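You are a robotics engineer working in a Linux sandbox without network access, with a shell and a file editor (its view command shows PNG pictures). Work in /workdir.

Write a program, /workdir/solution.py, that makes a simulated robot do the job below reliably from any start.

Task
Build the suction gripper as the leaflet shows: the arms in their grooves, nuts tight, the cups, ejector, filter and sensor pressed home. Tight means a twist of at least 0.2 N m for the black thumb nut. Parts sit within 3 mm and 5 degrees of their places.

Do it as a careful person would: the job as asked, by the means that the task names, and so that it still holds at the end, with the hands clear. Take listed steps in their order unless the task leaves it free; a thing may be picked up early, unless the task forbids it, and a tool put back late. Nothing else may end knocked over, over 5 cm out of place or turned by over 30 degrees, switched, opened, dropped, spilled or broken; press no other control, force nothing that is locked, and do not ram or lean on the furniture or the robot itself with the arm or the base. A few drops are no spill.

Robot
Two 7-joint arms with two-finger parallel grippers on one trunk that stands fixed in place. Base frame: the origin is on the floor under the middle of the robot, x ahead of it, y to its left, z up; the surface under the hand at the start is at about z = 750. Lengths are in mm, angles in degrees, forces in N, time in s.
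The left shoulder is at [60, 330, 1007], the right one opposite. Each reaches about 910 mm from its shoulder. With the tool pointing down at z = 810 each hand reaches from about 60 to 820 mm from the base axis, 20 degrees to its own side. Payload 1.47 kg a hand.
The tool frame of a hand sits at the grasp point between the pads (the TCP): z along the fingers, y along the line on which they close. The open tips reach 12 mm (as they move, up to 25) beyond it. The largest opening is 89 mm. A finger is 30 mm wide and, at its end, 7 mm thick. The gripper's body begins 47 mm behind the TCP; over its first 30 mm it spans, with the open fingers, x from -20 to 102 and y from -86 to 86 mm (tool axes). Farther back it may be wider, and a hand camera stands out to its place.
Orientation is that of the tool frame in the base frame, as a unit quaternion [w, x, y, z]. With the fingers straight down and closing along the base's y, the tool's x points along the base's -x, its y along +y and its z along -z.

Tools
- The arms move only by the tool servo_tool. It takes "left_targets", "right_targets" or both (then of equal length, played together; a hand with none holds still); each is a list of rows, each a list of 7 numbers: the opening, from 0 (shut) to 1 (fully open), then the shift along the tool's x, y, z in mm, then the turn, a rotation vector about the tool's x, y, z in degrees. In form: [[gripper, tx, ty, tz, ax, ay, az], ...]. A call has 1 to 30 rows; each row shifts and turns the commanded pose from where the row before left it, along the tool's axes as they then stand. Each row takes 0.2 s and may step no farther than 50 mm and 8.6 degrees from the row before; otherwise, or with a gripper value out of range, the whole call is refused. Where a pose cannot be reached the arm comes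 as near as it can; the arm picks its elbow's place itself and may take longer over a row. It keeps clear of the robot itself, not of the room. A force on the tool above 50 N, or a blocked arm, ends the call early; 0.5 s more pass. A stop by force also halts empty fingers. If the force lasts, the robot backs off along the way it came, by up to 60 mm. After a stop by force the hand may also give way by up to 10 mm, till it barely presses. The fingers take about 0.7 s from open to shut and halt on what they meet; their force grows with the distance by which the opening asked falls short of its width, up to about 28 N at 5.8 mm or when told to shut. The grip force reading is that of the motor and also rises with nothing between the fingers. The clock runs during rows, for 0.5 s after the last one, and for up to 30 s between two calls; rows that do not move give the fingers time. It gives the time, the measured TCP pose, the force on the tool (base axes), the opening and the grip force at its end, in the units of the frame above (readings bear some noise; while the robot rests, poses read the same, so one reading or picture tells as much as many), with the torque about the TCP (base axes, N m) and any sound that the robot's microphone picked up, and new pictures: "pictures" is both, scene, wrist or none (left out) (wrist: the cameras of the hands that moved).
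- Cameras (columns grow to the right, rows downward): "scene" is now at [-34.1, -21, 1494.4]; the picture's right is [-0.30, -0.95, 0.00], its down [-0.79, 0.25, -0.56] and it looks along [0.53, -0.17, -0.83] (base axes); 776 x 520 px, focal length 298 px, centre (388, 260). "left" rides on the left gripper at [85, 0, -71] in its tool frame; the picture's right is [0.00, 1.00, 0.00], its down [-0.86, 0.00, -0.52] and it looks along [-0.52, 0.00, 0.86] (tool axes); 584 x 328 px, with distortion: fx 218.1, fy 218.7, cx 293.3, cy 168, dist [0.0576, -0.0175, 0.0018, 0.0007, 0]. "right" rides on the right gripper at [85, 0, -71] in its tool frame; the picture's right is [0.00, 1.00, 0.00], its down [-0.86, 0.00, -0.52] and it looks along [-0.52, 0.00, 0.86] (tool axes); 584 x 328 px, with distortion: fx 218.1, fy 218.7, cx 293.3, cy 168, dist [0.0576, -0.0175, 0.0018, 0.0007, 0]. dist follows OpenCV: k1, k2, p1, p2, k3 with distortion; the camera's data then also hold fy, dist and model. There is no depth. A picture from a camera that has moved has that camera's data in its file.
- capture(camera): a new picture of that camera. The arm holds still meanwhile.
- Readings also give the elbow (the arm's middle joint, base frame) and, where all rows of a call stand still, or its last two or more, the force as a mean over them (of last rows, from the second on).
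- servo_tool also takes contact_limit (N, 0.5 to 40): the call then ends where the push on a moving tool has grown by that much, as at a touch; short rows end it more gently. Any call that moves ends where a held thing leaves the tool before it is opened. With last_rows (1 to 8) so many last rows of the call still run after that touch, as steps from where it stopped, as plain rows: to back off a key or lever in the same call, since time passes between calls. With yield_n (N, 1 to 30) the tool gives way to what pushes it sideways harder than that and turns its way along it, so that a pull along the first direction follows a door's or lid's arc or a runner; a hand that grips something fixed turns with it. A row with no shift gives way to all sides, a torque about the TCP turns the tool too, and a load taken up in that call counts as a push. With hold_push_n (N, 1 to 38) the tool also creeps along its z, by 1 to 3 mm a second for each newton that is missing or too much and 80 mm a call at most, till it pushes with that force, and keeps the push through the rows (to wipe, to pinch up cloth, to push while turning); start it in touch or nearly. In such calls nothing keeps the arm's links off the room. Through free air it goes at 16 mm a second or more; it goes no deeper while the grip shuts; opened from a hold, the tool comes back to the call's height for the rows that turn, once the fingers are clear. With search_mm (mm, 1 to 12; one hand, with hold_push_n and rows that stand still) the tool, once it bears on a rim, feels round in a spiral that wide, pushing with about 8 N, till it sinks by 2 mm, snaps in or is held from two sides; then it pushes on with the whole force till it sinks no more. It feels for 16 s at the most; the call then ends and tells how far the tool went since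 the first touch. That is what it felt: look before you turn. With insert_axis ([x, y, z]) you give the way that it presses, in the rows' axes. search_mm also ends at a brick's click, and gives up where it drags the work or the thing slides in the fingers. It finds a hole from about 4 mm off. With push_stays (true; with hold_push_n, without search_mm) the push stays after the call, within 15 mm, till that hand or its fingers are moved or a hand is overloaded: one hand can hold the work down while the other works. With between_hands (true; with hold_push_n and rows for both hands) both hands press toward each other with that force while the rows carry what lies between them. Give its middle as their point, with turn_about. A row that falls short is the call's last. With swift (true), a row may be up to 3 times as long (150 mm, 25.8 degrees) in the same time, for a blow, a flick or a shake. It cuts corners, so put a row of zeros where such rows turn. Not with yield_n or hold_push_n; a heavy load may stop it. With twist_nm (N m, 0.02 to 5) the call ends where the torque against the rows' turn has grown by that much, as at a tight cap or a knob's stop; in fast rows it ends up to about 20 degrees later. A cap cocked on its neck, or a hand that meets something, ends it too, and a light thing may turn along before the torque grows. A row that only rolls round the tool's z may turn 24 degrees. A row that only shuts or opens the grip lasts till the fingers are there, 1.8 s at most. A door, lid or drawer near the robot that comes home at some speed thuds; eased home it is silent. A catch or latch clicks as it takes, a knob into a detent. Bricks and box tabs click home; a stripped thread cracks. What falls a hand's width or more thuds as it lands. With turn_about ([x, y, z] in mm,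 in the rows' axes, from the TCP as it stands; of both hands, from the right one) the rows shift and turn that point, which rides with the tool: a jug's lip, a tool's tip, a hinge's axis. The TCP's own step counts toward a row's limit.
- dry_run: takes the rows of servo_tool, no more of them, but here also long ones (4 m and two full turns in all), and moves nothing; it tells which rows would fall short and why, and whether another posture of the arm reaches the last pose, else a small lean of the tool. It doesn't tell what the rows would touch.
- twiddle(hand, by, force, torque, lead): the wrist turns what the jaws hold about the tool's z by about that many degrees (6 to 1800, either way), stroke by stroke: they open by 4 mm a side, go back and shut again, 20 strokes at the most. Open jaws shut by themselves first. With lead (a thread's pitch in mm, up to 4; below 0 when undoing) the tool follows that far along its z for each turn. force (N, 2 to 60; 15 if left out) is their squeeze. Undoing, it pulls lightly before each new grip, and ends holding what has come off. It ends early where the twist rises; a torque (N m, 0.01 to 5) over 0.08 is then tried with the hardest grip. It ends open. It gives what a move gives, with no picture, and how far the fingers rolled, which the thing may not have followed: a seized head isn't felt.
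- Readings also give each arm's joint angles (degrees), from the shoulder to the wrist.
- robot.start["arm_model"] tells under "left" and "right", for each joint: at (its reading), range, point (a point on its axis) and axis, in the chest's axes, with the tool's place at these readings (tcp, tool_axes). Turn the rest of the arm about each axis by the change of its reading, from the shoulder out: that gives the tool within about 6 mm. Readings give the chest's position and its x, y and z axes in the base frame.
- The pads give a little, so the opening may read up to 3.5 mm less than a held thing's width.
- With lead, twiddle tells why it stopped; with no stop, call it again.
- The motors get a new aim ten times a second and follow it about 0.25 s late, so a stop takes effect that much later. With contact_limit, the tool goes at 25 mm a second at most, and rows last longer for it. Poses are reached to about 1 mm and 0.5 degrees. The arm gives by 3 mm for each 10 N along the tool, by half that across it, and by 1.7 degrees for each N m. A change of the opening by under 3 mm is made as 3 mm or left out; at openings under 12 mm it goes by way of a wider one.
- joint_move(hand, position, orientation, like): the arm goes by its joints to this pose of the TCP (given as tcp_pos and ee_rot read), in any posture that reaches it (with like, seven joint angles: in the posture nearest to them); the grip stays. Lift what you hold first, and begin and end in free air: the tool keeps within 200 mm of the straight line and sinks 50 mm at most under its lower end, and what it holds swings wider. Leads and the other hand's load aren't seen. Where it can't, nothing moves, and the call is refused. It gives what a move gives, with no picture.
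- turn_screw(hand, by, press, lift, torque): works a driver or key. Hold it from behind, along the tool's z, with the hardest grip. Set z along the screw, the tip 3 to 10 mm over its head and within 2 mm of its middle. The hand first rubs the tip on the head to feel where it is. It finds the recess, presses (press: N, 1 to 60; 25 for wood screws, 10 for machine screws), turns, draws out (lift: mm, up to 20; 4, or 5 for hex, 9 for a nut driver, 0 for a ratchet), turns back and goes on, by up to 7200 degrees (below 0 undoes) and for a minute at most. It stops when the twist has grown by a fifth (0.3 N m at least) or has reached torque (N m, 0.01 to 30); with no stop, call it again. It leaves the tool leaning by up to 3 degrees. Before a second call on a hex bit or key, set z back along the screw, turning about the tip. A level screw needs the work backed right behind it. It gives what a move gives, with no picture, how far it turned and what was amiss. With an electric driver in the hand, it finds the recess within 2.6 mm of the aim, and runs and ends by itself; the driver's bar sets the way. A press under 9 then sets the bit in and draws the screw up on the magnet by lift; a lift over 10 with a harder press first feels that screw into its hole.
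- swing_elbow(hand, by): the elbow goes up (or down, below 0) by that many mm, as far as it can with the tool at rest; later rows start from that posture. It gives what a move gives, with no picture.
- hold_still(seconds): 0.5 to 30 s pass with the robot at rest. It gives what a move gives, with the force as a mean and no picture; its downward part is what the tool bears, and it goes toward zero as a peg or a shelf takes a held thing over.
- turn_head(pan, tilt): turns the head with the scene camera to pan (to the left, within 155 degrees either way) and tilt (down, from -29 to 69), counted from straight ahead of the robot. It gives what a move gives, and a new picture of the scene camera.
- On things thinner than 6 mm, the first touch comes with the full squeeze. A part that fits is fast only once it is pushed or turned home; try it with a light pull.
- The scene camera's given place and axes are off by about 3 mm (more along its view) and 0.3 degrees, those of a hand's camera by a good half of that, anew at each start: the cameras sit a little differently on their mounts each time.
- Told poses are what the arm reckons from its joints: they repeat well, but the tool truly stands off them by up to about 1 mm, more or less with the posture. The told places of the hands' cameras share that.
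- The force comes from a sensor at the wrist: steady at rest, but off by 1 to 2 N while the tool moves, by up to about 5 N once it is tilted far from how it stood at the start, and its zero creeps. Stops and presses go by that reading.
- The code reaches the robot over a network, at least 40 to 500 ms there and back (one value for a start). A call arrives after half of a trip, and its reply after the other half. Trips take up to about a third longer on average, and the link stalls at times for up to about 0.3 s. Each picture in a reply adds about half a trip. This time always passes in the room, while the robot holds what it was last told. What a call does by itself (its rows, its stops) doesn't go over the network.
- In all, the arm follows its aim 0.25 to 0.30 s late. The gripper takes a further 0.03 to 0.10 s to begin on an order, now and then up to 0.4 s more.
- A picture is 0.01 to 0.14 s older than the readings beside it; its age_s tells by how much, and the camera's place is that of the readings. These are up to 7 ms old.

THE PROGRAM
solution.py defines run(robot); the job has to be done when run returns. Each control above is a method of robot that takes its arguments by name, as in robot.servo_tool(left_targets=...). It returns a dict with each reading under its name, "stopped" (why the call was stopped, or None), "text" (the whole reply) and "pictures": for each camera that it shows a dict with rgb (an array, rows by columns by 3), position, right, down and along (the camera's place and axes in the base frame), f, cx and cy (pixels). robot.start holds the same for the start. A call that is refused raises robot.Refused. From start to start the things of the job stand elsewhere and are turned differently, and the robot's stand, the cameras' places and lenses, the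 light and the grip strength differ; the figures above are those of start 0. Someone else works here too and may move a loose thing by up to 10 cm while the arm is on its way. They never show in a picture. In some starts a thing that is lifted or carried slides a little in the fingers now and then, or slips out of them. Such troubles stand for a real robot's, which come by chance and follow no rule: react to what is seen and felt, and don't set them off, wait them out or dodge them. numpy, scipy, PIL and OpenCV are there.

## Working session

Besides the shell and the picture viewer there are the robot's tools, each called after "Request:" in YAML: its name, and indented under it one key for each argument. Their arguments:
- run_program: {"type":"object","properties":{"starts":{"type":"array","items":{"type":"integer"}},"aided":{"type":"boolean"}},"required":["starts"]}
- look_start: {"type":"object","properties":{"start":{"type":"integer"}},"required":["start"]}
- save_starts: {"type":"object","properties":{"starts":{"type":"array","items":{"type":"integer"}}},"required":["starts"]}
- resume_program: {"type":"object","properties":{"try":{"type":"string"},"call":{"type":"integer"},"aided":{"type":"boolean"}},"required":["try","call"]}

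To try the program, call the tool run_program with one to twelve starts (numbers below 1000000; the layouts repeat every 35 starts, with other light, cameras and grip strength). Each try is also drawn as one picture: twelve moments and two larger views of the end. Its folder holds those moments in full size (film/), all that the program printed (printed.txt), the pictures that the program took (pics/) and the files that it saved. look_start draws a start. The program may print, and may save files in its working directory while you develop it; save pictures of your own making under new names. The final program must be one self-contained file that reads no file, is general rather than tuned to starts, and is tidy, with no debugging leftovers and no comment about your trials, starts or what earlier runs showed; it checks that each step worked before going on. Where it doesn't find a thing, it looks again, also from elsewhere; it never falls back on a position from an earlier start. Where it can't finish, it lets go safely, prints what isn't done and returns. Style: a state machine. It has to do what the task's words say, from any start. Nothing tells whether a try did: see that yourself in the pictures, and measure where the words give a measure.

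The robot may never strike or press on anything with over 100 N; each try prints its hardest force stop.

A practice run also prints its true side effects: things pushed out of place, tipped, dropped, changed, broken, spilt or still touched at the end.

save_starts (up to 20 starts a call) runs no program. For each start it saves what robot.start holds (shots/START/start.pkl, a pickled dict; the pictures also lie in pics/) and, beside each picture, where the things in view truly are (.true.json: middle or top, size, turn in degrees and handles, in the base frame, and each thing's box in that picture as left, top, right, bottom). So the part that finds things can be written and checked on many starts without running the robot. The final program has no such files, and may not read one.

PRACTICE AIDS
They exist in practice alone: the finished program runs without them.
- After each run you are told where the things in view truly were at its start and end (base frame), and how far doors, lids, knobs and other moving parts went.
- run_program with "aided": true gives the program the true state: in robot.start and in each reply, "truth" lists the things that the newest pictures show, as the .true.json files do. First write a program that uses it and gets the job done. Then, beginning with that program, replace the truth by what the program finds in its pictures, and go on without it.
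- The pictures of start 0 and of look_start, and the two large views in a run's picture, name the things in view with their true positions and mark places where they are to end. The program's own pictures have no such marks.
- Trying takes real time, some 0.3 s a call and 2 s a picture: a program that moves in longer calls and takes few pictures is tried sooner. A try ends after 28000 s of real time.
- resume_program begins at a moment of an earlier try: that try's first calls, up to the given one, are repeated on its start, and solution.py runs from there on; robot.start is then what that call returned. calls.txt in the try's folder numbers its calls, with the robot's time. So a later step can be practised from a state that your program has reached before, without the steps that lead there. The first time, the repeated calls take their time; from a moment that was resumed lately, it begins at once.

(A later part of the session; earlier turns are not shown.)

```bash
cd /workdir && wc -l src/*.py && cat tmp/opt.txt && cat src/g_job.py
```

```text
   262 src/a_geom.py
   118 src/b_models.py
   202 src/c_hands.py
   308 src/d_vision.py
   501 src/e_world.py
   101 src/exlib.py
    42 src/exlib2.py
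   432 src/f_plan.py
   475 src/g_job.py
    36 src/vis.py
    80 src/z_debug.py
    54 src/z_exp.py
  2611 total
dict(only=[3,12,13,14],trials=5,push=[4,6],stride=0.7,limit=4.5)

# ---------------------------------------------------------------- the job

class Job:
    """The state machine. Each state is a method that gives the next state."""
    FIRST_STATION = vec(490, 170, 1100), vec(580, 190, 750)
    STATIONS = np.array([((-290, 150, 290), (-220, 170, 0)), ((-90, 390, 280), (-50, 340, 0)),
                         ((120, 300, 290), (50, 250, 0)), ((90, 50, 300), (20, 50, 0))], float)
    MOST_TOURS, MOST_TRIES, MOST_MISHAPS = 10, 16, 40
    TWIST, PUSH = 0.3, 32

    def __init__(self, robot):
        self.link, self.world = Link(robot), World()
        self.hands = {side: Hand(self.link, side) for side in SHOULDER}
        self.pilot = Pilot(self.world, self.hands)
        self.random = np.random.default_rng(0)
        self.count = collections.Counter()
        self.hand = self.hands['left']
        self.slot = self.route = self.hold = self.stop = None
        self.part = self.held = None        # the part in work and, while it is held, its pose in the tool's frame
        self.grasped = None                 # that pose as the grasp has left it
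        self.hint = None                    # where a part has gone missing
        self.failed = []                    # (side, tool pose) of holds that haven't worked

    def run(self):
        state = self.survey
        while state:
            try:
                state = state()
            except (Mishap, ArithmeticError, ValueError, IndexError) as mishap:
                print(f'{mishap}.')
                state = self.recover if self.may_try('mishaps', self.MOST_MISHAPS) else self.finish

    def may_try(self, what, most):
        self.count[what] += 1
        return self.count[what] <= most

    # ------------------------------------------------------------ looking

    def look(self):
        picture = self.link.call('capture', camera=self.hand.side)['pictures'][self.hand.side]
        view = View(self.hand, picture)
        if self.held:
            self.part.pose = view.tool @ self.held
        if self.world.board:
            view.balance(self.world.things())
        return view

    def look_from(self, eye, target):
        """A list of the view from eye toward target; it is empty if the hand in work can't get there."""
        along = unit(target - eye)
        right, rolls = unit(across(Y, along)), np.arange(0, 360, 15)
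        tools = Pose(np.stack([right, np.cross(along, right), along], -1) @ spin(2, rolls), eye) @ CAMERA_MOUNT.inverse()
        joints, costs = best_posture(self.hand.side, tools)
        clear = (Room(self.world, []).gaps(tools, FULL_OPENING, False, 20) > 20) & (angle(tools.axis, -Z) < 62)
        costs = np.where(clear, costs + 2 * np.sin(np.radians(rolls)) ** 2, np.inf)
        for best in np.argsort(costs)[:min(3, np.isfinite(costs).sum())]:
            with contextlib.suppress(NoWay):
                self.pilot.travel(self.hand, tools[best], joints[best])
                self.hand.set_opening(FULL_OPENING)
                return [self.look()]
        return []

    def look_around(self, point, out, up, bearings):
        """Views of a point from several sides, by the hand on its side."""
        self.hand = self.hands['left' if point[1] > 0 else 'right']
        back = bearing(SHOULDER[self.hand.side] - point)
        return [view for turned_by in bearings
                for view in self.look_from(point + up * Z + out * heading(back + turned_by), point)]

    def look_closely(self, slot):
        """Two close views of a slot, about square to each other; the first is taken from here if that will do."""
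        point = self.world.seat(slot)(slot.kind.solid.middle)
        eye = (self.hand.pose @ CAMERA_MOUNT).inverse()(point)
        if norm(eye) > 220 or angle(eye, Z) > 30:
            return self.look_around(point, 85, 145, (-45, 45)) or self.look_around(point, 85, 200, (0,))
        views = [self.look()]
        for turned_by in 90, -90, 60, -60:
            if len(views) < 2:
                views += self.look_from(point + 145 * Z + 85 * heading(bearing(views[0].camera.pos - point) + turned_by), point)
        return views

    def tour(self):
        """Views of the whole bench by both hands; each tour stands a little elsewhere than the one before."""
        views, stray = [], 40 * min(self.count['tours'] - 1, 1.5)
        for self.hand in sorted(self.hands.values(), key=lambda hand: hand is not self.hand):
            def visit(station, frame):
                eye, target = frame(station * self.pilot.outward(self.hand))
                shift = stray * self.random.normal(size=3) * (1, 1, 0.3)
                views.extend(self.look_from(eye + shift, target + across(shift, Z) * self.random.uniform(-1, 1.5)))

            visit(np.array(self.FIRST_STATION), Pose())
            if self.world.board or self.world.find_board(views):
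                for station in self.STATIONS:
                    visit(station, self.world.board)
        return views

    def see_held(self, view):
        """Looks how the part has shifted and turned in the fingers since the grasp. The camera can't tell a shift
        along its line of sight, so a shift that it sees is put down mostly to the part's weight."""
        kind, tool = self.part.kind, view.tool
        if kind.is_arm and abs(self.grasped.rot[1, 0]) > 0.5:
            return      # held by a nipple, the arm swivels freely, and it comes level as it is set down
        grasped = squeezed(kind, self.grasped, view.width)
        squash = min(1.0, (view.width + 1) / (2 * kind.solid.high[1])) if kind.is_cup else 1.0
        shape = grasped.inverse() @ Pose(np.diag([1, squash, 1])) @ grasped
        plain, down = unit(np.cross(Y, grasped(kind.solid.middle) - self.hand.camera.pos)), across(-tool.rot[2], Y)
        slide = unit(plain + 5 * dot(plain, down) * down)
        moves = scipy.linalg.block_diag([slide, Y, np.cross(slide, Y)], np.eye(3))
        pivots = np.arange(-30, 31, 6) if kind.is_arm else np.arange(-12, 13, 6)
        fit = Fit([(kind.solid, shape)], tool @ grasped, (1.2, 0.3, 0.2, 0.7, pivots[-1] / 8, 0.7),
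                  frame=tool @ Pose(pos=(TIP - 6) * Z), moves=moves)
        self.part.pose, _ = self.world.trace(self.part, [view], fit, grid((0, -3.5, 3.5), [0], [0], [0], pivots, [0]))
        self.held = tool.inverse() @ self.part.pose
        if norm(turn_of(grasped.rot.T @ self.held.rot)) > 8:
            self.grasped = self.held

    def see_slot(self, slot, views):
        """Corrects where the body, or the board, and the slot's arm are."""
        if slot in self.world.sockets:
            self.world.follow_board(views)
        elif not self.world.follow_body(views):
            self.world.body_lost = True
            raise Mishap('the body is not where it was')
        if slot.carrier:
            self.world.follow_arm(slot.carrier, views)

    # ------------------------------------------------------------ moving

    def bias(self, side, tools):
        """The added cost of holds like those that have failed, and of those far from where the hand is."""
        def likeness_to(pose, shift, twist):
            turned_by = np.degrees(np.arccos(np.clip((np.einsum('nij,ij->n', tools.rot, pose.rot) - 1) / 2, -1, 1)))
            return np.exp(-(norm(tools.pos - pose.pos) / shift) ** 2 - (turned_by / twist) ** 2)

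        cost = sum(6 * likeness_to(pose, 12, 25) for failed_side, pose in self.failed if failed_side == side)
        return cost + (2.5 - 2.5 * likeness_to(self.hand.pose, 400, 30) if side == self.hand.side else 3)

    def come_over(self, hold):
        self.hold, self.hand = hold, self.hands[hold.side]
        self.pilot.travel(self.hand, hold.hover, hold.joints)
        self.hand.set_opening(hold.opening)

    def reach_down(self, hold):
        """Takes the open hand from over a hold down to it."""
        hand, out = self.hand, way_out(hold.tool)
        hand.go(hold.hover, hold.opening)
        for off, stride in (10, 5), (0, 1.5):
            if hand.move(hold.tool.shifted(off * out), stride=stride, contact_limit=4)['stopped']:
                left = dot(hand.pose.pos - hold.tool.pos, out)
                if left > 2.5:
                    raise Mishap(f'the fingers met something {left:.0f} mm short of the {self.part.kind.name}')
                hand.move(hand.aim.shifted(out))
                break

    def lower(self, by, force):
        """Lowers the hand gently; tells whether it met something."""
        return bool(self.hand.move(self.hand.aim.shifted(-by * Z), stride=1.5, contact_limit=force)['stopped'])

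    def withdraw(self, opening=None):
        """Takes the hand up and away from what it has worked on."""
        hand = self.hand
        if opening is not None:
            hand.set_opening(opening)
        for by, stride in (15, 3), (HOVER - 15, 5):
            if hand.move(hand.aim.shifted(by * way_out(hand.aim)), stride=stride, contact_limit=10)['stopped']:
                raise Mishap(f'the {hand.side} hand was held back')

    def check_held(self):
        if self.hand.width < 6:
            raise Mishap(f'the {self.part.kind.name} is not in the fingers')

    def height_over(self, seat):
        self.check_held()
        return (self.hand.pose @ self.held).pos[2] - seat.pos[2]

    def line_up(self, seat, height):
        """Moves the part from where it was just seen to stand square over a seat; tells how far off it was."""
        pose = self.part.pose
        if self.part.kind.is_arm:
            rot = seat.rot @ spin(2, 180 * (dot(seat.rot[:, 0], pose.rot[:, 0]) < 0)) @ pose.rot.T
        else:
            rot = turn_between(pose.axis, seat.axis)
        shift = seat.pos + height * Z - pose.pos
        if self.hand.move(self.hand.aim.turned(rot, pose.pos).shifted(shift), stride=5, contact_limit=5)['stopped']:
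            self.check_held()
            raise Mishap(f'the {self.part.kind.name} met something over its place')
        return norm(across(shift, Z)) + norm(turn_of(rot)) / 4

    def feel_in(self, force, width):
        """Feels round with the held part till it sinks."""
        hand = self.hand
        hand.servo([[0] * 7] * 3, hold_push_n=force, search_mm=width, insert_axis=(hand.pose.rot.T @ -Z).tolist())
        hand.aim = hand.pose

    def press(self, travel):
        """Pushes down harder by steps, yielding sideways, then eases off. Tells whether something snapped home,
        and whether the push got firm."""
        hand, snapped, firm = self.hand, False, False
        start, zero = hand.pose.pos, hand.force
        while not snapped and not firm and start[2] - hand.pose.pos[2] < travel:
            force = hand.force - zero
            step = hand.compliance @ (force - (max(force[2], 0) + 5) * Z) - Z - across(hand.pose.pos - start, Z) / 2
            reply = hand.move(hand.aim.shifted(step), stride=0.8)
            snapped, firm = 'snap' in reply['text'], (hand.force - zero)[2] > self.PUSH
            if reply['stopped']:
                firm = (hand.force - zero)[2] > self.PUSH - 7
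                break
        for _ in range(3):
            if norm(hand.force - zero) > 2:
                snapped |= 'snap' in hand.move(hand.aim.shifted(hand.compliance @ (hand.force - zero)), stride=2)['text']
        return snapped, firm

    def straighten(self, slot):
        """Turns a cup that the fingers hold on its nipple till it stands upright."""
        for _ in range(3):
            views = [self.look()]
            self.see_slot(slot, views)
            if not self.world.follow_part(slot, views) or self.world.astray(slot) or self.world.misfit(slot)[1] < 1.5:
                return
            pose = slot.part.pose
            upright = self.hand.aim.turned(turn_between(pose.axis, self.world.seat(slot).axis), pose.pos + 5 * Z)
            self.hand.move(upright, stride=1, contact_limit=8)

    def leave(self, pose, slot=None):
        """Notes that the part is no longer carried."""
        self.held, self.part.views = None, []
        self.world.put(self.part, pose, slot)

    # ------------------------------------------------------------ states

    def survey(self):
        """Finds the board, the body and the parts."""
        if not self.may_try('tours', self.MOST_TOURS):
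            return self.finish
        views = self.tour()
        if not views or not self.world.map_bench(views):
            self.world.board = None
            return self.survey
        self.world.detect(views)
        return self.choose

    def search(self):
        """Looks for what has gone missing: first near where it was, then all over."""
        world, slot, hint, self.hint = self.world, self.slot, self.hint, None
        if slot.tried and not slot.part and world.missing(slot.kind) and not world.body_lost:
            views = self.look_closely(slot)
            self.see_slot(slot, views)
            world.find_seated(slot, views)
            if slot.part:
                return self.choose
        if hint is not None:
            views = self.look_around(vec(*hint[:2], world.board.pos[2]), 105, 260, (-70, 70))
        elif self.may_try('tours', self.MOST_TOURS):
            views = self.tour()
        else:
            return self.finish
        if views:
            world.body_lost = not (world.follow_body(views) or hint is None and world.find_body(views)) and world.body_lost
            world.weed(views)
            for height in 10, 45, 80:
                world.detect(views, height)
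        self.count['searches'] += hint is None
        return self.choose

    def choose(self):
        """Picks the next thing to do for the first slot that isn't done."""
        world = self.world
        self.slot = slot = next((slot for slot in world.slots if not slot.done), None)
        if not slot:
            return self.inspect
        unseen = any(map(world.missing, KINDS)) and self.count['searches'] < 1
        if world.body_lost or not slot.part and (unseen or not world.loose(slot.kind)):
            return self.search
        if not self.may_try(slot, self.MOST_TRIES):
            return self.finish
        if slot.part:
            return self.verify if slot.kind.is_arm else self.fasten
        for self.part, goal in errands(world, slot):
            self.route = Route(world, self.part, goal, self.bias)
            self.hold = self.route.pick()
            if self.hold:
                self.count['approaches'] = 0
                return self.approach
        print(f'There is no way to take the {slot.kind.name} where it lies.')
        for part in world.loose(slot.kind):
            world.forget(part)
        return self.search

    def approach(self):
        """Goes over the part and looks at it from close by."""
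        self.come_over(self.hold)
        view = self.look()
        if not self.world.refresh(self.part, view):
            print(f'The {self.part.kind.name} is not where it was.')
            return self.miss_part(self.part.middle)
        hold = self.hold = self.route.pick()
        if not hold or not self.may_try('approaches', 4):
            return self.choose
        near = norm(hold.hover.pos - view.tool.pos) < 25 and norm(turn_of(view.tool.rot.T @ hold.tool.rot)) < 25
        return self.grasp if near and hold.side == self.hand.side else self.approach

    def miss_part(self, hint):
        self.world.forget(self.part)
        self.held, self.hint, self.count['searches'] = None, hint, 0
        return self.search

    def grasp(self):
        """Takes the part and lifts it."""
        hand, hold = self.hand, self.hold
        self.reach_down(hold)
        hand.set_opening(0)
        self.held = self.grasped = Pose(pos=(hand.pose.inverse() @ hold.tool).pos * (1, 0, 1)) @ hold.grip.inverse()
        self.count['troubles with this grip'] = 0
        self.check_held()
        self.world.put(self.part, self.part.pose)
        self.withdraw()
        self.check_held()
        return self.carry

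    def carry(self):
        """Looks how the part sits in the fingers, and takes it over its next stop."""
        self.check_held()
        self.see_held(self.look())
        found = self.route.place(self.hand.side, self.held.inverse())
        if not found:
            return self.lay_down
        self.stop, self.hold = found
        self.slot.tried |= self.stop.slot is self.slot
        clear = 27 + (self.stop.slot.entry if self.stop.slot else 0)
        self.pilot.travel(self.hand, self.hold.tool.shifted(clear * Z), self.hold.joints, self.part)
        self.check_held()
        return self.mount if self.stop.slot else self.set_down

    def set_down(self):
        """Leaves the part at a free spot."""
        self.see_held(self.look())
        self.line_up(self.stop.pose, 6)
        self.lower(6.5, 3)
        self.check_held()
        self.leave(self.stop.rest)
        self.withdraw(self.hold.opening)
        return self.choose

    def lay_down(self):
        """Leaves the part at a free spot just as it is held."""
        hand, spot = self.hand, self.route.free_spot()
        lowest = (hand.pose @ self.held)(self.part.kind.solid.skin(5))[:, 2].min()
        goal = hand.pose.shifted(across(spot - self.part.middle, Z) + (spot[2] + 60 - lowest) * Z)
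        self.pilot.travel(hand, goal, hand.joints, self.part)
        return self.let_go

    def let_go(self):
        """Lowers the part on to whatever is under it and leaves it there."""
        if self.hand.width > 6:
            self.lower(np.clip(self.hand.pose.pos[2] - TABLE_TOP, 0, 300), 3)
        then = self.miss_part(self.hand.pose.pos)
        self.withdraw(self.hold.opening)
        return then

    def mount(self):
        """Lines the part up over its slot and puts it in."""
        slot, kind = self.stop.slot, self.part.kind
        for number, height in enumerate((12, 4, 4, 4, 4)):
            view = self.look()
            self.see_slot(slot, [view])
            self.see_held(view)
            if self.line_up(self.world.seat(slot), slot.entry + height) < 1 and number > 1:
                break
        seat = self.world.seat(slot)
        self.lower(self.height_over(seat) - slot.slack + 1.5, 6 if kind.is_arm else 3)
        if not kind.is_cup and self.height_over(seat) > slot.slack + 3:
            self.feel_in(*((10, 5) if kind.is_arm else (8, 4)))
            if self.height_over(seat) > (slot.entry + slot.slack) / 2:
                raise Mishap(f'the {kind.name} did not go in')
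        snapped = slot is self.slot and not kind.is_arm and kind is not NUT and self.press(slot.slack + 6)[0]
        self.leave(seat.shifted((not snapped) * slot.slack * Z), slot)
        slot.fast = snapped
        if kind.is_cup and snapped:
            self.straighten(slot)
        self.withdraw(self.hold.opening)
        return self.verify if slot is self.slot else self.choose

    def verify(self):
        """Looks at the part in its slot."""
        slot, world, self.part = self.slot, self.world, self.slot.part
        views = self.look_closely(slot)
        self.see_slot(slot, views)
        if not world.follow_part(slot, views):
            print(f'The {slot.name} is not in its place.')
            return self.miss_part(world.seat(slot).pos)
        leeway = min(self.count[slot, 'checks'] / 3, 1)
        self.count[slot, 'checks'] += 1
        slot.done = (slot.fast or slot.kind.is_arm) and world.sits_well(slot, 2.3 + leeway / 2, 3 + 1.5 * leeway)
        if slot.done:
            print(f'The {slot.name} is in place.')
            self.failed = []
        elif world.astray(slot) or slot.kind.is_arm:
            world.put(slot.part, slot.part.pose)
        return self.choose

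    def fasten(self):
        """Turns a nut tight, presses a fitting home with the fingertips, or a cup by a new grip on it."""
        slot, kind, self.part = self.slot, self.slot.kind, self.slot.part
        grips = turning_grips() if kind is NUT else seating_grips(kind) if kind.is_cup else pressing_grips(kind)
        for _ in range(2):
            upright = self.world.seat(slot).shifted(self.world.misfit(slot)[0][2] * Z)
            hold = best_hold(grips.holds(Room(self.world, [self.part]), upright, 1, bias=self.bias))
            if not hold:
                raise Mishap(f'the {slot.name} is out of reach')
            self.come_over(hold)
            self.see_slot(slot, [self.look()])
        self.reach_down(hold)
        if kind is NUT:
            slot.fast = self.tighten()
        elif kind.is_cup:
            self.hand.set_opening(0)
            slot.fast = slot.fast and self.world.sits_well(slot, 2.3, 14) or any(self.press(slot.slack + 6))
            self.straighten(slot)
            self.hand.set_opening(hold.opening)
        else:
            self.lower(14, 3)
            slot.fast = any(self.press(slot.slack + 4))
        self.withdraw()
        return self.verify

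    def tighten(self):
        hand = self.hand
        for _ in range(4):
            reply = self.link.call('twiddle', hand=hand.side, by=1800, lead=1, torque=self.TWIST)
            hand.aim, hand.opening = hand.pose, hand.width
            if reply['stopped']:
                return 'torque' in reply['stopped']
        return False

    def inspect(self):
        """Looks over the whole gripper once more, and closely at what seems amiss."""
        world = self.world
        if self.may_try('inspections', 4):
            views = [view for y in (70, -70) for view in self.look_around(world.body(vec(0, y, 95)), 130, 170, (-60, 60))]
            world.follow_body(views)
            for self.slot in world.slots:
                chosen = world.best_views(views, self.slot.part.middle, 3)
                if chosen and not (world.follow_part(self.slot, chosen) and world.sits_well(self.slot, 3, 5)):
                    return self.verify
        return self.finish

    def recover(self):
        """Gets the hand clear after a mishap. A part that is still held gets a second try, and then a new grip."""
        hand = self.hand
        if self.hold:
            self.failed.append((self.hold.side, self.hold.tool))
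        hand.aim = hand.pose
        if not self.held:
            self.withdraw(max(hand.opening, self.hold.opening if self.hold else 0))
            return self.choose if self.world.leaflet else self.survey
        if hand.width < 6 or not self.may_try('troubles with this grip', 3):
            return self.let_go
        self.withdraw()
        return self.lay_down if self.world.body_lost or self.count['troubles with this grip'] > 1 else self.carry

    def finish(self):
        """Lets go of what is still held, takes the hands clear and tells what isn't done."""
        for step in [self.lay_down, self.let_go] if self.held else []:
            with contextlib.suppress(Mishap):
                step()
        for hand in self.hands.values():
            with contextlib.suppress(Mishap):
                self.pilot.park(hand)
        undone = [slot.name for slot in self.world.slots if not slot.done]
        print('Not done: ' + ', '.join(undone) + '.' if undone else 'The gripper is built.')


def run(robot):
    Job(robot).run()
```

```bash
cd /workdir && cat src/z_debug.py src/z_exp.py && cat src/c_hands.py
```

```text
# ======== debugging wrapper (not part of the final program)
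import sys,os,pickle,time,builtins,traceback
np.set_printoptions(precision=1,suppress=True,linewidth=200)
OPT=eval(open('/workdir/tmp/opt.txt').read())
_log=open('log.txt','w');_looks=open('looks.pkl','wb');_t0=time.time();JOB=None;NCALL=[0];NLOOK=[0];TRUTH=[None]
def log(*a): builtins.print(*a,file=_log,flush=True)
def print(*a): log('PRINT',*a,traceback.format_exc() if sys.exception() and not isinstance(sys.exception(),Mishap) else '');builtins.print(*a) if 'in place' not in a[0] else 0
KIND_OF={'long silver arm':LONG_ARM,'short black arm':SHORT_ARM,'black thumb nut':NUT,'blue bellows cup':BLUE_CUP,'orange flat cup':ORANGE_CUP,'red ejector':EJECTOR,'white filter':FILTER,'green vacuum sensor':SENSOR}
_call=Link.call
def _logged(self,name,**k):
    NCALL[0]+=1;t=self.reply['time_s']
    if name=='twiddle' and OPT.get('notwiddle'): NCALL[0]-=1;return dict(stopped='torque')
    r=_call(self,name,**k)
    if name=='capture': TRUTH[0]=r.get('truth');_logged.pic=r['pictures'][k['camera']];return r
    side=k.get('hand') or ('left' if 'left_targets' in k else 'right');rows=k.get(side+'_targets')
    txt=[l for l in r['text'].split('\n') if not any(l.startswith(p) for p in('left','right','time_s','chest','head','truth','stopped:'))]
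    txt=' | '.join(txt).replace('the force on the tool changed by as much as was asked; the commanded pose now lies on the row\'s line, as far along as the tool got','TOUCH').replace('; the commanded pose is now the measured one','')[:200]
    log('  #%d'%NCALL[0],name[:5],side[0],'' if rows is None else 'n%d d%s'%(len(rows),JOB.hands[side].aim.rot@np.sum(rows,0)[1:4]),'T%.1f'%(r['time_s']-t),'p',np.array(r[side+'_tcp_pos']),'F',np.array(r[side+'_force']),'w',r[side+'_grip_width'],txt)
    return r
Link.call=_logged
def _p(p): return None if p is None else (np.array(p.rot),np.array(p.pos))
def _state(j):
    w=j.world;sl=w.slots+w.sockets
    return dict(board=_p(w.board),body=_p(w.body),leaflet=_p(w.leaflet),parts=[(KINDS.index(p.kind),_p(p.pose),sl.index(p.slot) if p.slot else None) for p in w.parts],
      flags=[(s.fast,s.done) for s in sl],part=w.parts.index(j.part) if j.part in w.parts else None,held=_p(j.held),side=j.hand.side,width=j.hand.width,cams={s:(_p(h.camera),h.tint) for s,h in j.hands.items()},
      slot=sl.index(j.slot) if j.slot else None,stop=sl.index(j.stop.slot) if j.stop and j.stop.slot else None,state=j.now,call=NCALL[0],truth=TRUTH[0])
_look=Job.look
def _look2(self):
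    v=_look(self);d=_state(self);pic=dict(_logged.pic);pic['rgb']=cv2.imencode('.png',np.ascontiguousarray(pic['rgb']))[1];d['picture']=pic
    pickle.dump(d,_looks);_looks.flush();log('  #%d look %d'%(NCALL[0],NLOOK[0]));NLOOK[0]+=1;return v
Job.look=_look2
def vs_truth(part,pose=None):
    pose=pose or part.pose;m=pose(part.kind.solid.middle);T=[t for t in TRUTH[0] or [] if KIND_OF.get(t['name']) is part.kind and 'centre' in t]
    s='est %s tilt %.1f yaw %.1f'%(m,angle(pose.axis,Z),guess_of(part.kind,pose)[3])
    if T: t=min(T,key=lambda t:norm(m-t['centre']));s+=' | true err %s tilt %s yaw %s'%(m-t['centre'],t['tilt'],t['yaw'])
    return s
def _wrap(cls,name,after):
    f=getattr(cls,name)
    def g(self,*a,**k):
        t=time.process_time();r=f(self,*a,**k);s=after(self,r,*a,**k)
        if s: log('     ',name,s,'(%.1fs)'%(time.process_time()-t))
        return r
    setattr(cls,name,g)
def _hold(h): return 'none' if not h else '%s c%.1f lean %.0f alpha %.0f roll %.0f open %.0f at %s'%(h.side,h.cost,angle(h.tool.axis,-Z),angle(h.grip.axis,-Z),90-angle(h.tool.rot[:,1],Z),h.opening,h.tool.pos)
_wrap(World,'trace',lambda w,r,part,*a,**k:'%s q%.1f %s'%(part.kind.name,r[1],vs_truth(part,r[0])))
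_wrap(World,'refresh',lambda w,r,part,v:'%s %s %s'%(part.kind.name,r,vs_truth(part)))
_wrap(World,'follow_body',lambda w,r,v:'%s %s yaw %.2f'%(r,w.body.pos,bearing(w.body.rot[:,0])))
_wrap(World,'follow_arm',lambda w,r,s,v:'%s %.1f'%(s.place.pos-s.seat.pos,bearing(s.place.rot[:,0])))
_wrap(World,'detect',lambda w,r,*a:'missing %s'%[(k.name,w.missing(k)) for k in KINDS if w.missing(k)])
_wrap(World,'follow_part',lambda w,r,s,v:'%s %s %.1f'%(s.name,*w.misfit(s)))
_wrap(Route,'pick',lambda s,r:'%s %s -> %s stages %d: %s'%(s.part.kind.name,s.part.middle,s.slot and s.slot.name,s.stages,_hold(r)))
_wrap(Route,'place',lambda s,r,*a:'none' if not r else '%s tilt %.0f %s'%(r[0].slot and r[0].slot.name,angle(r[0].pose.axis,Z),_hold(r[1])))
_wrap(Job,'line_up',lambda s,r,*a:'off %.2f'%r)
def _named(name):
    f=getattr(Job,name)
    def g(self):
        self.now=name;log('%s  t=%.0f real=%.0f cpu=%.0f call=%d'%(name.upper(),self.link.reply['time_s'],time.time()-_t0,time.process_time(),NCALL[0]))
        if name=='choose': pickle.dump(_state(self),open('state_%d.pkl'%NCALL[0],'wb'))
        if name=='choose' and OPT.get('until') and self.world.slots[OPT['until']-1].done: return self.finish
        r=f(self)
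        if name=='verify' and OPT.get('notwiddle') and self.slot.kind is NUT and self.slot.fast: self.slot.done=True
        return r
    setattr(Job,name,g)
for _n in 'survey search choose approach grasp carry set_down lay_down let_go mount verify fasten inspect recover finish'.split(): _named(_n)
def _restore(j,d):
    w=j.world;sl=w.slots+w.sockets;w.board,w.body,w.leaflet=[Pose(*d[k]) for k in('board','body','leaflet')];w.lay_out()
    for k,p,s in d['parts']: w.parts.append(Part(KINDS[k],Pose(*p)));w.put(w.parts[-1],Pose(*p),None if s is None else sl[s])
    for s,f in zip(sl,d['flags']): s.fast,s.done=f;s.tried=bool(s.part)
    for s,h in j.hands.items(): h.camera,h.tint=Pose(*d['cams'][s][0]),d['cams'][s][1]
    j.hand=j.hands[d['side']];j.count['tours']=1
def run(robot):
    global JOB
    JOB=Job(robot);JOB.now='start'
    if OPT.get('resume'):
        _restore(JOB,pickle.load(open(OPT['resume'],'rb')));Job.survey=Job.choose
        for h in JOB.hands.values(): h.opening=h.width
    try: JOB.run()
    except Exception: log(traceback.format_exc());builtins.print(traceback.format_exc()[-600:])
    log('END t=%.0f real=%.0f cpu=%.0f'%(JOB.link.reply['time_s'],time.time()-_t0,time.process_time()))

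# ======== experiment: own rubbing search
def _mount(self):
    slot,kind,hand=self.stop.slot,self.part.kind,self.hand
    rng=self.random
    for trial in range(OPT['trials'] if slot is self.slot else 2):
        for number,height in enumerate((12,4,4) if trial==0 else (4,)):
            view=self.look();self.see_slot(slot,[view]);self.see_held(view);self.line_up(self.world.seat(slot),slot.entry+height)
        seat=self.world.seat(slot)
        jaw=unit(across(hand.pose.rot[:,1],Z));along=np.cross(Z,jaw);B=np.array([along,jaw,Z])
        off=(trial>0)*rng.uniform(-1,1,2)*(2.5,1.2)
        hand.move(hand.aim.shifted(off[0]*along+off[1]*jaw));zero=hand.force
        def where(): return B@((hand.pose@self.held).pos-seat.pos)
        def F(): return B@(hand.force-zero)
        t0=self.link.reply['time_s']
        self.lower(self.height_over(seat)-slot.slack+1.5,2.5)
        start=hand.pose.pos;msg='touch %s F%s'%(where(),F());push=OPT['push'][trial%len(OPT['push'])]
        n=0
        if self.height_over(seat)>slot.entry-2:
            base=Pose(hand.aim.rot,hand.aim.pos+hand.compliance@(hand.force-zero-push*Z))
            hand.move(base,stride=1);msg+=' pre %s F%s'%(where(),F())
            path=[(4,0)]+[(s*4*(-1)**k,b) for k,b in enumerate((0,.6,-.6,1.2,-1.2,1.8,-1.8,2.4,-2.4)) for s in (1,-1)][1:]
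            for n,(a,b) in enumerate(path,1):
                if start[2]-hand.pose.pos[2]>1.2: break
                r=hand.move(base.shifted(a*along+b*jaw),stride=OPT['stride'],contact_limit=OPT['limit'])
                log('   RUB',a,b,where(),F(),bool(r['stopped']))
                if r['stopped']: msg+=' S%d'%n
            msg+=' | n%d %s F%s'%(n,where(),F())
            for _ in range(2): hand.move(hand.aim.shifted(hand.compliance@(hand.force-zero-4*Z)),stride=1)
            msg+=' eased %s F%s'%(where(),F())
        hand.move(hand.aim.shifted(hand.compliance@(hand.force-zero)),stride=1)
        self.lower(max(self.height_over(seat)-slot.slack+1.5,1),3)
        hand.move(hand.aim.shifted(hand.compliance@(hand.force-zero)),stride=1)
        msg+=' | end %s F%s'%(where(),F());mid=hand.aim;w=[]
        for s in 1,-1:
            hand.move(mid.shifted(2*s*jaw),stride=1);w.append((where()[1],F()[1]))
        hand.move(mid,stride=1)
        log('EXP',kind.name,slot.name,'lean %.0f'%angle(hand.pose.axis,-Z),'push',push,'off',off,msg,'wig',np.ravel(w),'T%.0f'%(self.link.reply['time_s']-t0))
        inside=self.height_over(seat)<slot.entry-2.5 and w[1][1]-w[0][1]>3
        if inside and trial>=(OPT['trials'] if slot is self.slot else 2)-1: break
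        hand.move(hand.aim.shifted((slot.entry+4-self.height_over(seat))*Z),stride=2)
    if not inside: self.slot.done=True;return self.lay_down
    snapped=slot is self.slot and kind is not NUT and self.press(slot.slack+6)[0]
    log('EXP snapped',snapped)
    self.leave(seat.shifted((not snapped)*slot.slack*Z),slot);slot.fast=snapped
    self.withdraw(self.hold.opening);slot.done=slot is self.slot
    return self.choose
Job.mount=_mount;_named('mount')
_init=Job.__init__
def _init2(self,robot):
    _init(self,robot)
    for i,s in enumerate(self.world.slots): s.done=i not in OPT['only']
Job.__init__=_init2;Job.inspect=lambda self:self.finish
def will_be_shadowed(world,part): return False

# ---------------------------------------------------------------- the robot

SHOULDER = {'left': vec(60, 330, 1007), 'right': vec(60, -330, 1007)}
JOINT_SIGNS = {'left': vec(-1, 1, -1, 1, -1, 1, -1), 'right': np.ones(7)}
JOINT_LOW, JOINT_HIGH = vec(-175, -116, -175, -3, -175, -95, -175), vec(175, 118, 175, 181, 175, 178, 175)
UPPER_ARM, FOREARM, WRIST = vec(52.5, 0, 293), vec(-77.5, 0, 342.5), vec(-76, 0, 246.8)
FLANGE = spin(2, 180)
DOWN = spin(1, 180)
ARM_STYLES = ((0, 1), (25, 1), (-25, 1), (50, 1), (-50, 1), (0, -1), (30, -1), (-30, -1))


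def forward(side, joints):
    """The tool's pose, the elbow and the wrist at these joint angles."""
    q = np.moveaxis(joints * JOINT_SIGNS[side], -1, 0)
    upper = spin(2, q[0]) @ spin(1, q[1]) @ spin(2, q[2])
    fore = upper @ spin(1, q[3])
    hand = fore @ spin(2, q[4]) @ spin(1, q[5])
    elbow = SHOULDER[side] + upper @ UPPER_ARM
    wrist = elbow + fore @ FOREARM
    return Pose(hand @ spin(2, q[6]) @ FLANGE, wrist + hand @ WRIST), elbow, wrist


def posture(side, tool, style):
    """Joint angles for the tool's poses with the elbow's swing and the wrist's side of style, and how
    awkward they are: inf where the arm can't take them with room to spare."""
    swing, flip = np.radians(style[0]), style[1]
    upper_length, fore_length = norm(UPPER_ARM), norm(FOREARM)
    offset = np.degrees(np.arctan2(UPPER_ARM[0], UPPER_ARM[2]) - np.arctan2(FOREARM[0], FOREARM[2]))
    z = tool.axis
    centre = tool.pos - WRIST[2] * z - SHOULDER[side]
    along = unit(centre) - 0.3 * Z
    for _ in range(12):
        y = flip * unit(np.cross(along, z))
        wrist = centre - WRIST[0] * np.cross(y, z)
        span, out = norm(wrist), unit(wrist)
        cosine = (span ** 2 - upper_length ** 2 - fore_length ** 2) / (2 * upper_length * fore_length)
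        bend = np.degrees(np.arccos(np.clip(cosine, -1, 1))) + offset
        chord = UPPER_ARM + spin(1, bend) @ FOREARM
        level = unit(np.cross(Z, out))
        hinge = np.cos(swing) * level + np.sin(swing) * np.cross(out, level)
        upper = np.stack([np.cross(hinge, out), hinge, out], -1) @ spin(1, -bearing(chord[..., (2, 0)]))
        fore = upper @ spin(1, bend)
        along = fore[..., 2]
    hand = np.stack([np.cross(y, z), y, z], -1)
    m, n = transposed(fore) @ hand, transposed(hand) @ tool.rot @ FLANGE
    sign = np.where(dot(upper[..., :2, 2], out[..., :2]) >= 0, 1.0, -1.0)
    joints = JOINT_SIGNS[side] * np.degrees(np.stack([
        np.arctan2(sign * upper[..., 1, 2], sign * upper[..., 0, 2]),
        sign * np.arccos(np.clip(upper[..., 2, 2], -1, 1)),
        np.arctan2(sign * upper[..., 2, 1], -sign * upper[..., 2, 0]), np.radians(bend),
        np.arctan2(-m[..., 0, 1], m[..., 1, 1]), np.arctan2(-m[..., 2, 0], m[..., 2, 2]),
        np.arctan2(n[..., 1, 0], n[..., 0, 0])], -1))
    slack = upper_length + fore_length - span
    room = np.minimum(joints - JOINT_LOW, JOINT_HIGH - joints).min(-1)
    cost = (abs(style[0]) / 12 + 4 * (flip < 0) + np.maximum(25 - slack, 0) ** 2 / 60
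            + np.maximum(35 - room, 0) / 5 + np.maximum(15 - abs(joints[..., 5]), 0) / 5 + abs(joints[..., 6]) / 120)
    off_trunk = wrist[..., 0] + SHOULDER[side][0] > 150
    reached = (slack > 3) & (room > 10) & off_trunk & (norm(forward(side, joints)[0].pos - tool.pos) < 1)
    return joints, np.where(reached, cost, np.inf)


def best_posture(side, tools, rise=0.0):
    """For an array of poses: the least awkward joint angles from which the tool can also rise, and their cost."""
    joints, costs = np.zeros((len(tools), 7)), np.full(len(tools), np.inf)
    near = norm(tools.pos - WRIST[2] * tools.axis - SHOULDER[side]) < norm(UPPER_ARM) + norm(FOREARM) - WRIST[0]
    for style in ARM_STYLES:
        todo = np.flatnonzero(near & (costs > 2 + abs(style[0]) / 12 + 4 * (style[1] < 0)))
        if len(todo):
            found, cost = posture(side, tools[todo], style)
            if rise:
                raised, cost_raised = posture(side, tools[todo].shifted(rise * Z), style)
                cost = np.where(abs(raised - found).max(-1) < 40, np.maximum(cost, cost_raised), np.inf)
            better = cost < costs[todo]
            joints[todo[better]], costs[todo[better]] = found[better], cost[better]
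    return joints, costs


def postures_near(side, tools, like):
    """For each of the poses that the arm can reach, the joint angles nearest to like."""
    found, costs = map(np.array, zip(*[posture(side, tools, style) for style in ARM_STYLES]))
    changes = abs(found - like).max(-1) + costs
    return found[changes.argmin(0), np.arange(len(tools))][np.isfinite(changes.min(0))]


class Mishap(Exception):
    """A step went otherwise than planned."""


class NoWay(Mishap):
    """A move could not be made, and nothing has moved."""


class Link:
    """The connection to the robot, with its newest readings."""

    def __init__(self, robot):
        self.robot, self.reply = robot, robot.start

    def call(self, name, **arguments):
        try:
            reply = getattr(self.robot, name)(**arguments)
        except self.robot.Refused as refusal:
            raise NoWay(f'{name} was refused: {refusal}') from refusal
        if 'left_tcp_pos' in reply:
            self.reply = reply
        return reply


class Hand:
    """One arm with its gripper. Rows go from the commanded pose, which is tracked in aim."""

    def __init__(self, link, side):
        self.link, self.side = link, side
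        self.aim, self.opening = self.pose, FULL_OPENING
        self.camera, self.tint = CAMERA_MOUNT, np.zeros(3)

    def _read(self, name):
        return np.array(self.link.reply[f'{self.side}_{name}'], float)

    @property
    def pose(self):
        return Pose(Rotation.from_quat(np.roll(self._read('ee_rot'), -1)).as_matrix(), self._read('tcp_pos'))

    @property
    def joints(self):
        return self._read('joint angles')

    @property
    def width(self):
        return float(self._read('grip_width'))

    @property
    def force(self):
        return self._read('force')

    @property
    def compliance(self):
        """How far the tool gives way to a force, in mm for each N."""
        joints, axis = self.joints, self.pose.axis
        lever = (forward(self.side, joints + 0.1 * np.eye(7))[0].pos - forward(self.side, joints)[0].pos) / np.radians(0.1)
        return 0.85e-6 * lever.T @ lever + 0.15 * (np.eye(3) + np.outer(axis, axis))

    def rows_to(self, goal, stride):
        shift, twist = goal.pos - self.aim.pos, turn_of(self.aim.rot.T @ goal.rot)
        count = int(max(1, np.ceil(norm(shift) / stride), np.ceil(norm(twist) / 6)))
        frames = self.aim.rot @ turn(np.arange(count)[:, None] * twist / count)
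        return [[self.opening / FULL_OPENING, *(shift @ frame / count).tolist(), *(twist / count).tolist()]
                for frame in frames]

    def servo(self, rows, **options):
        return self.link.call('servo_tool', **{f'{self.side}_targets': rows}, **options)

    def move(self, goal, opening=None, stride=30.0, **options):
        """Goes straight toward goal and gives the reply of the last call, which may tell of a stop."""
        if opening is not None:
            self.opening = float(np.clip(opening, 0, FULL_OPENING))
        start, rows = self.aim, self.rows_to(goal, stride)
        for first in range(0, len(rows), 30):
            reply = self.servo(rows[first:first + 30], **options)
            if reply['stopped'] and "on the row's line" in reply['text']:
                way = unit(goal.pos - start.pos)
                self.aim = Pose(goal.rot, start.pos + way * dot(self.pose.pos - start.pos, way))
                return reply
            if reply['stopped'] or 'out of reach' in reply['text']:
                self.aim = self.pose
                return reply
        self.aim = goal
        return reply

    def go(self, goal, opening=None, stride=30.0, **options):
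        """Goes straight to goal through free air."""
        for _ in range(2):
            reply = self.move(goal, opening, stride, **options)
            if reply['stopped']:
                raise Mishap(f'the {self.side} hand was stopped: {reply["stopped"]}')
            if norm(self.pose.pos - goal.pos) < 2.2 and norm(turn_of(self.pose.rot.T @ goal.rot)) < 1.5:
                return
            self.aim = self.pose
        raise Mishap(f'the {self.side} hand fell short of its aim')

    def set_opening(self, opening):
        if opening != self.opening:
            self.move(self.aim, opening)

    def swing(self, joints, halvings=2):
        """Goes straight to these joint angles, in shorter moves if a long one is refused."""
        goal = forward(self.side, joints)[0]
        quaternion = np.roll(Rotation.from_matrix(np.array(goal.rot)).as_quat(), 1)
        try:
            reply = self.link.call('joint_move', hand=self.side, position=goal.pos.tolist(),
                                   orientation=quaternion.tolist(), like=joints.tolist())
        except NoWay:
            if not halvings:
                raise
            self.swing((self.joints + joints) / 2, halvings - 1)
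            return self.swing(joints, halvings - 1)
        if reply['stopped'] or norm(self.pose.pos - goal.pos) > 8:
            self.aim = self.pose
            raise Mishap(f'the {self.side} arm was stopped on its way: {reply["stopped"]}')
        self.aim = goal
```

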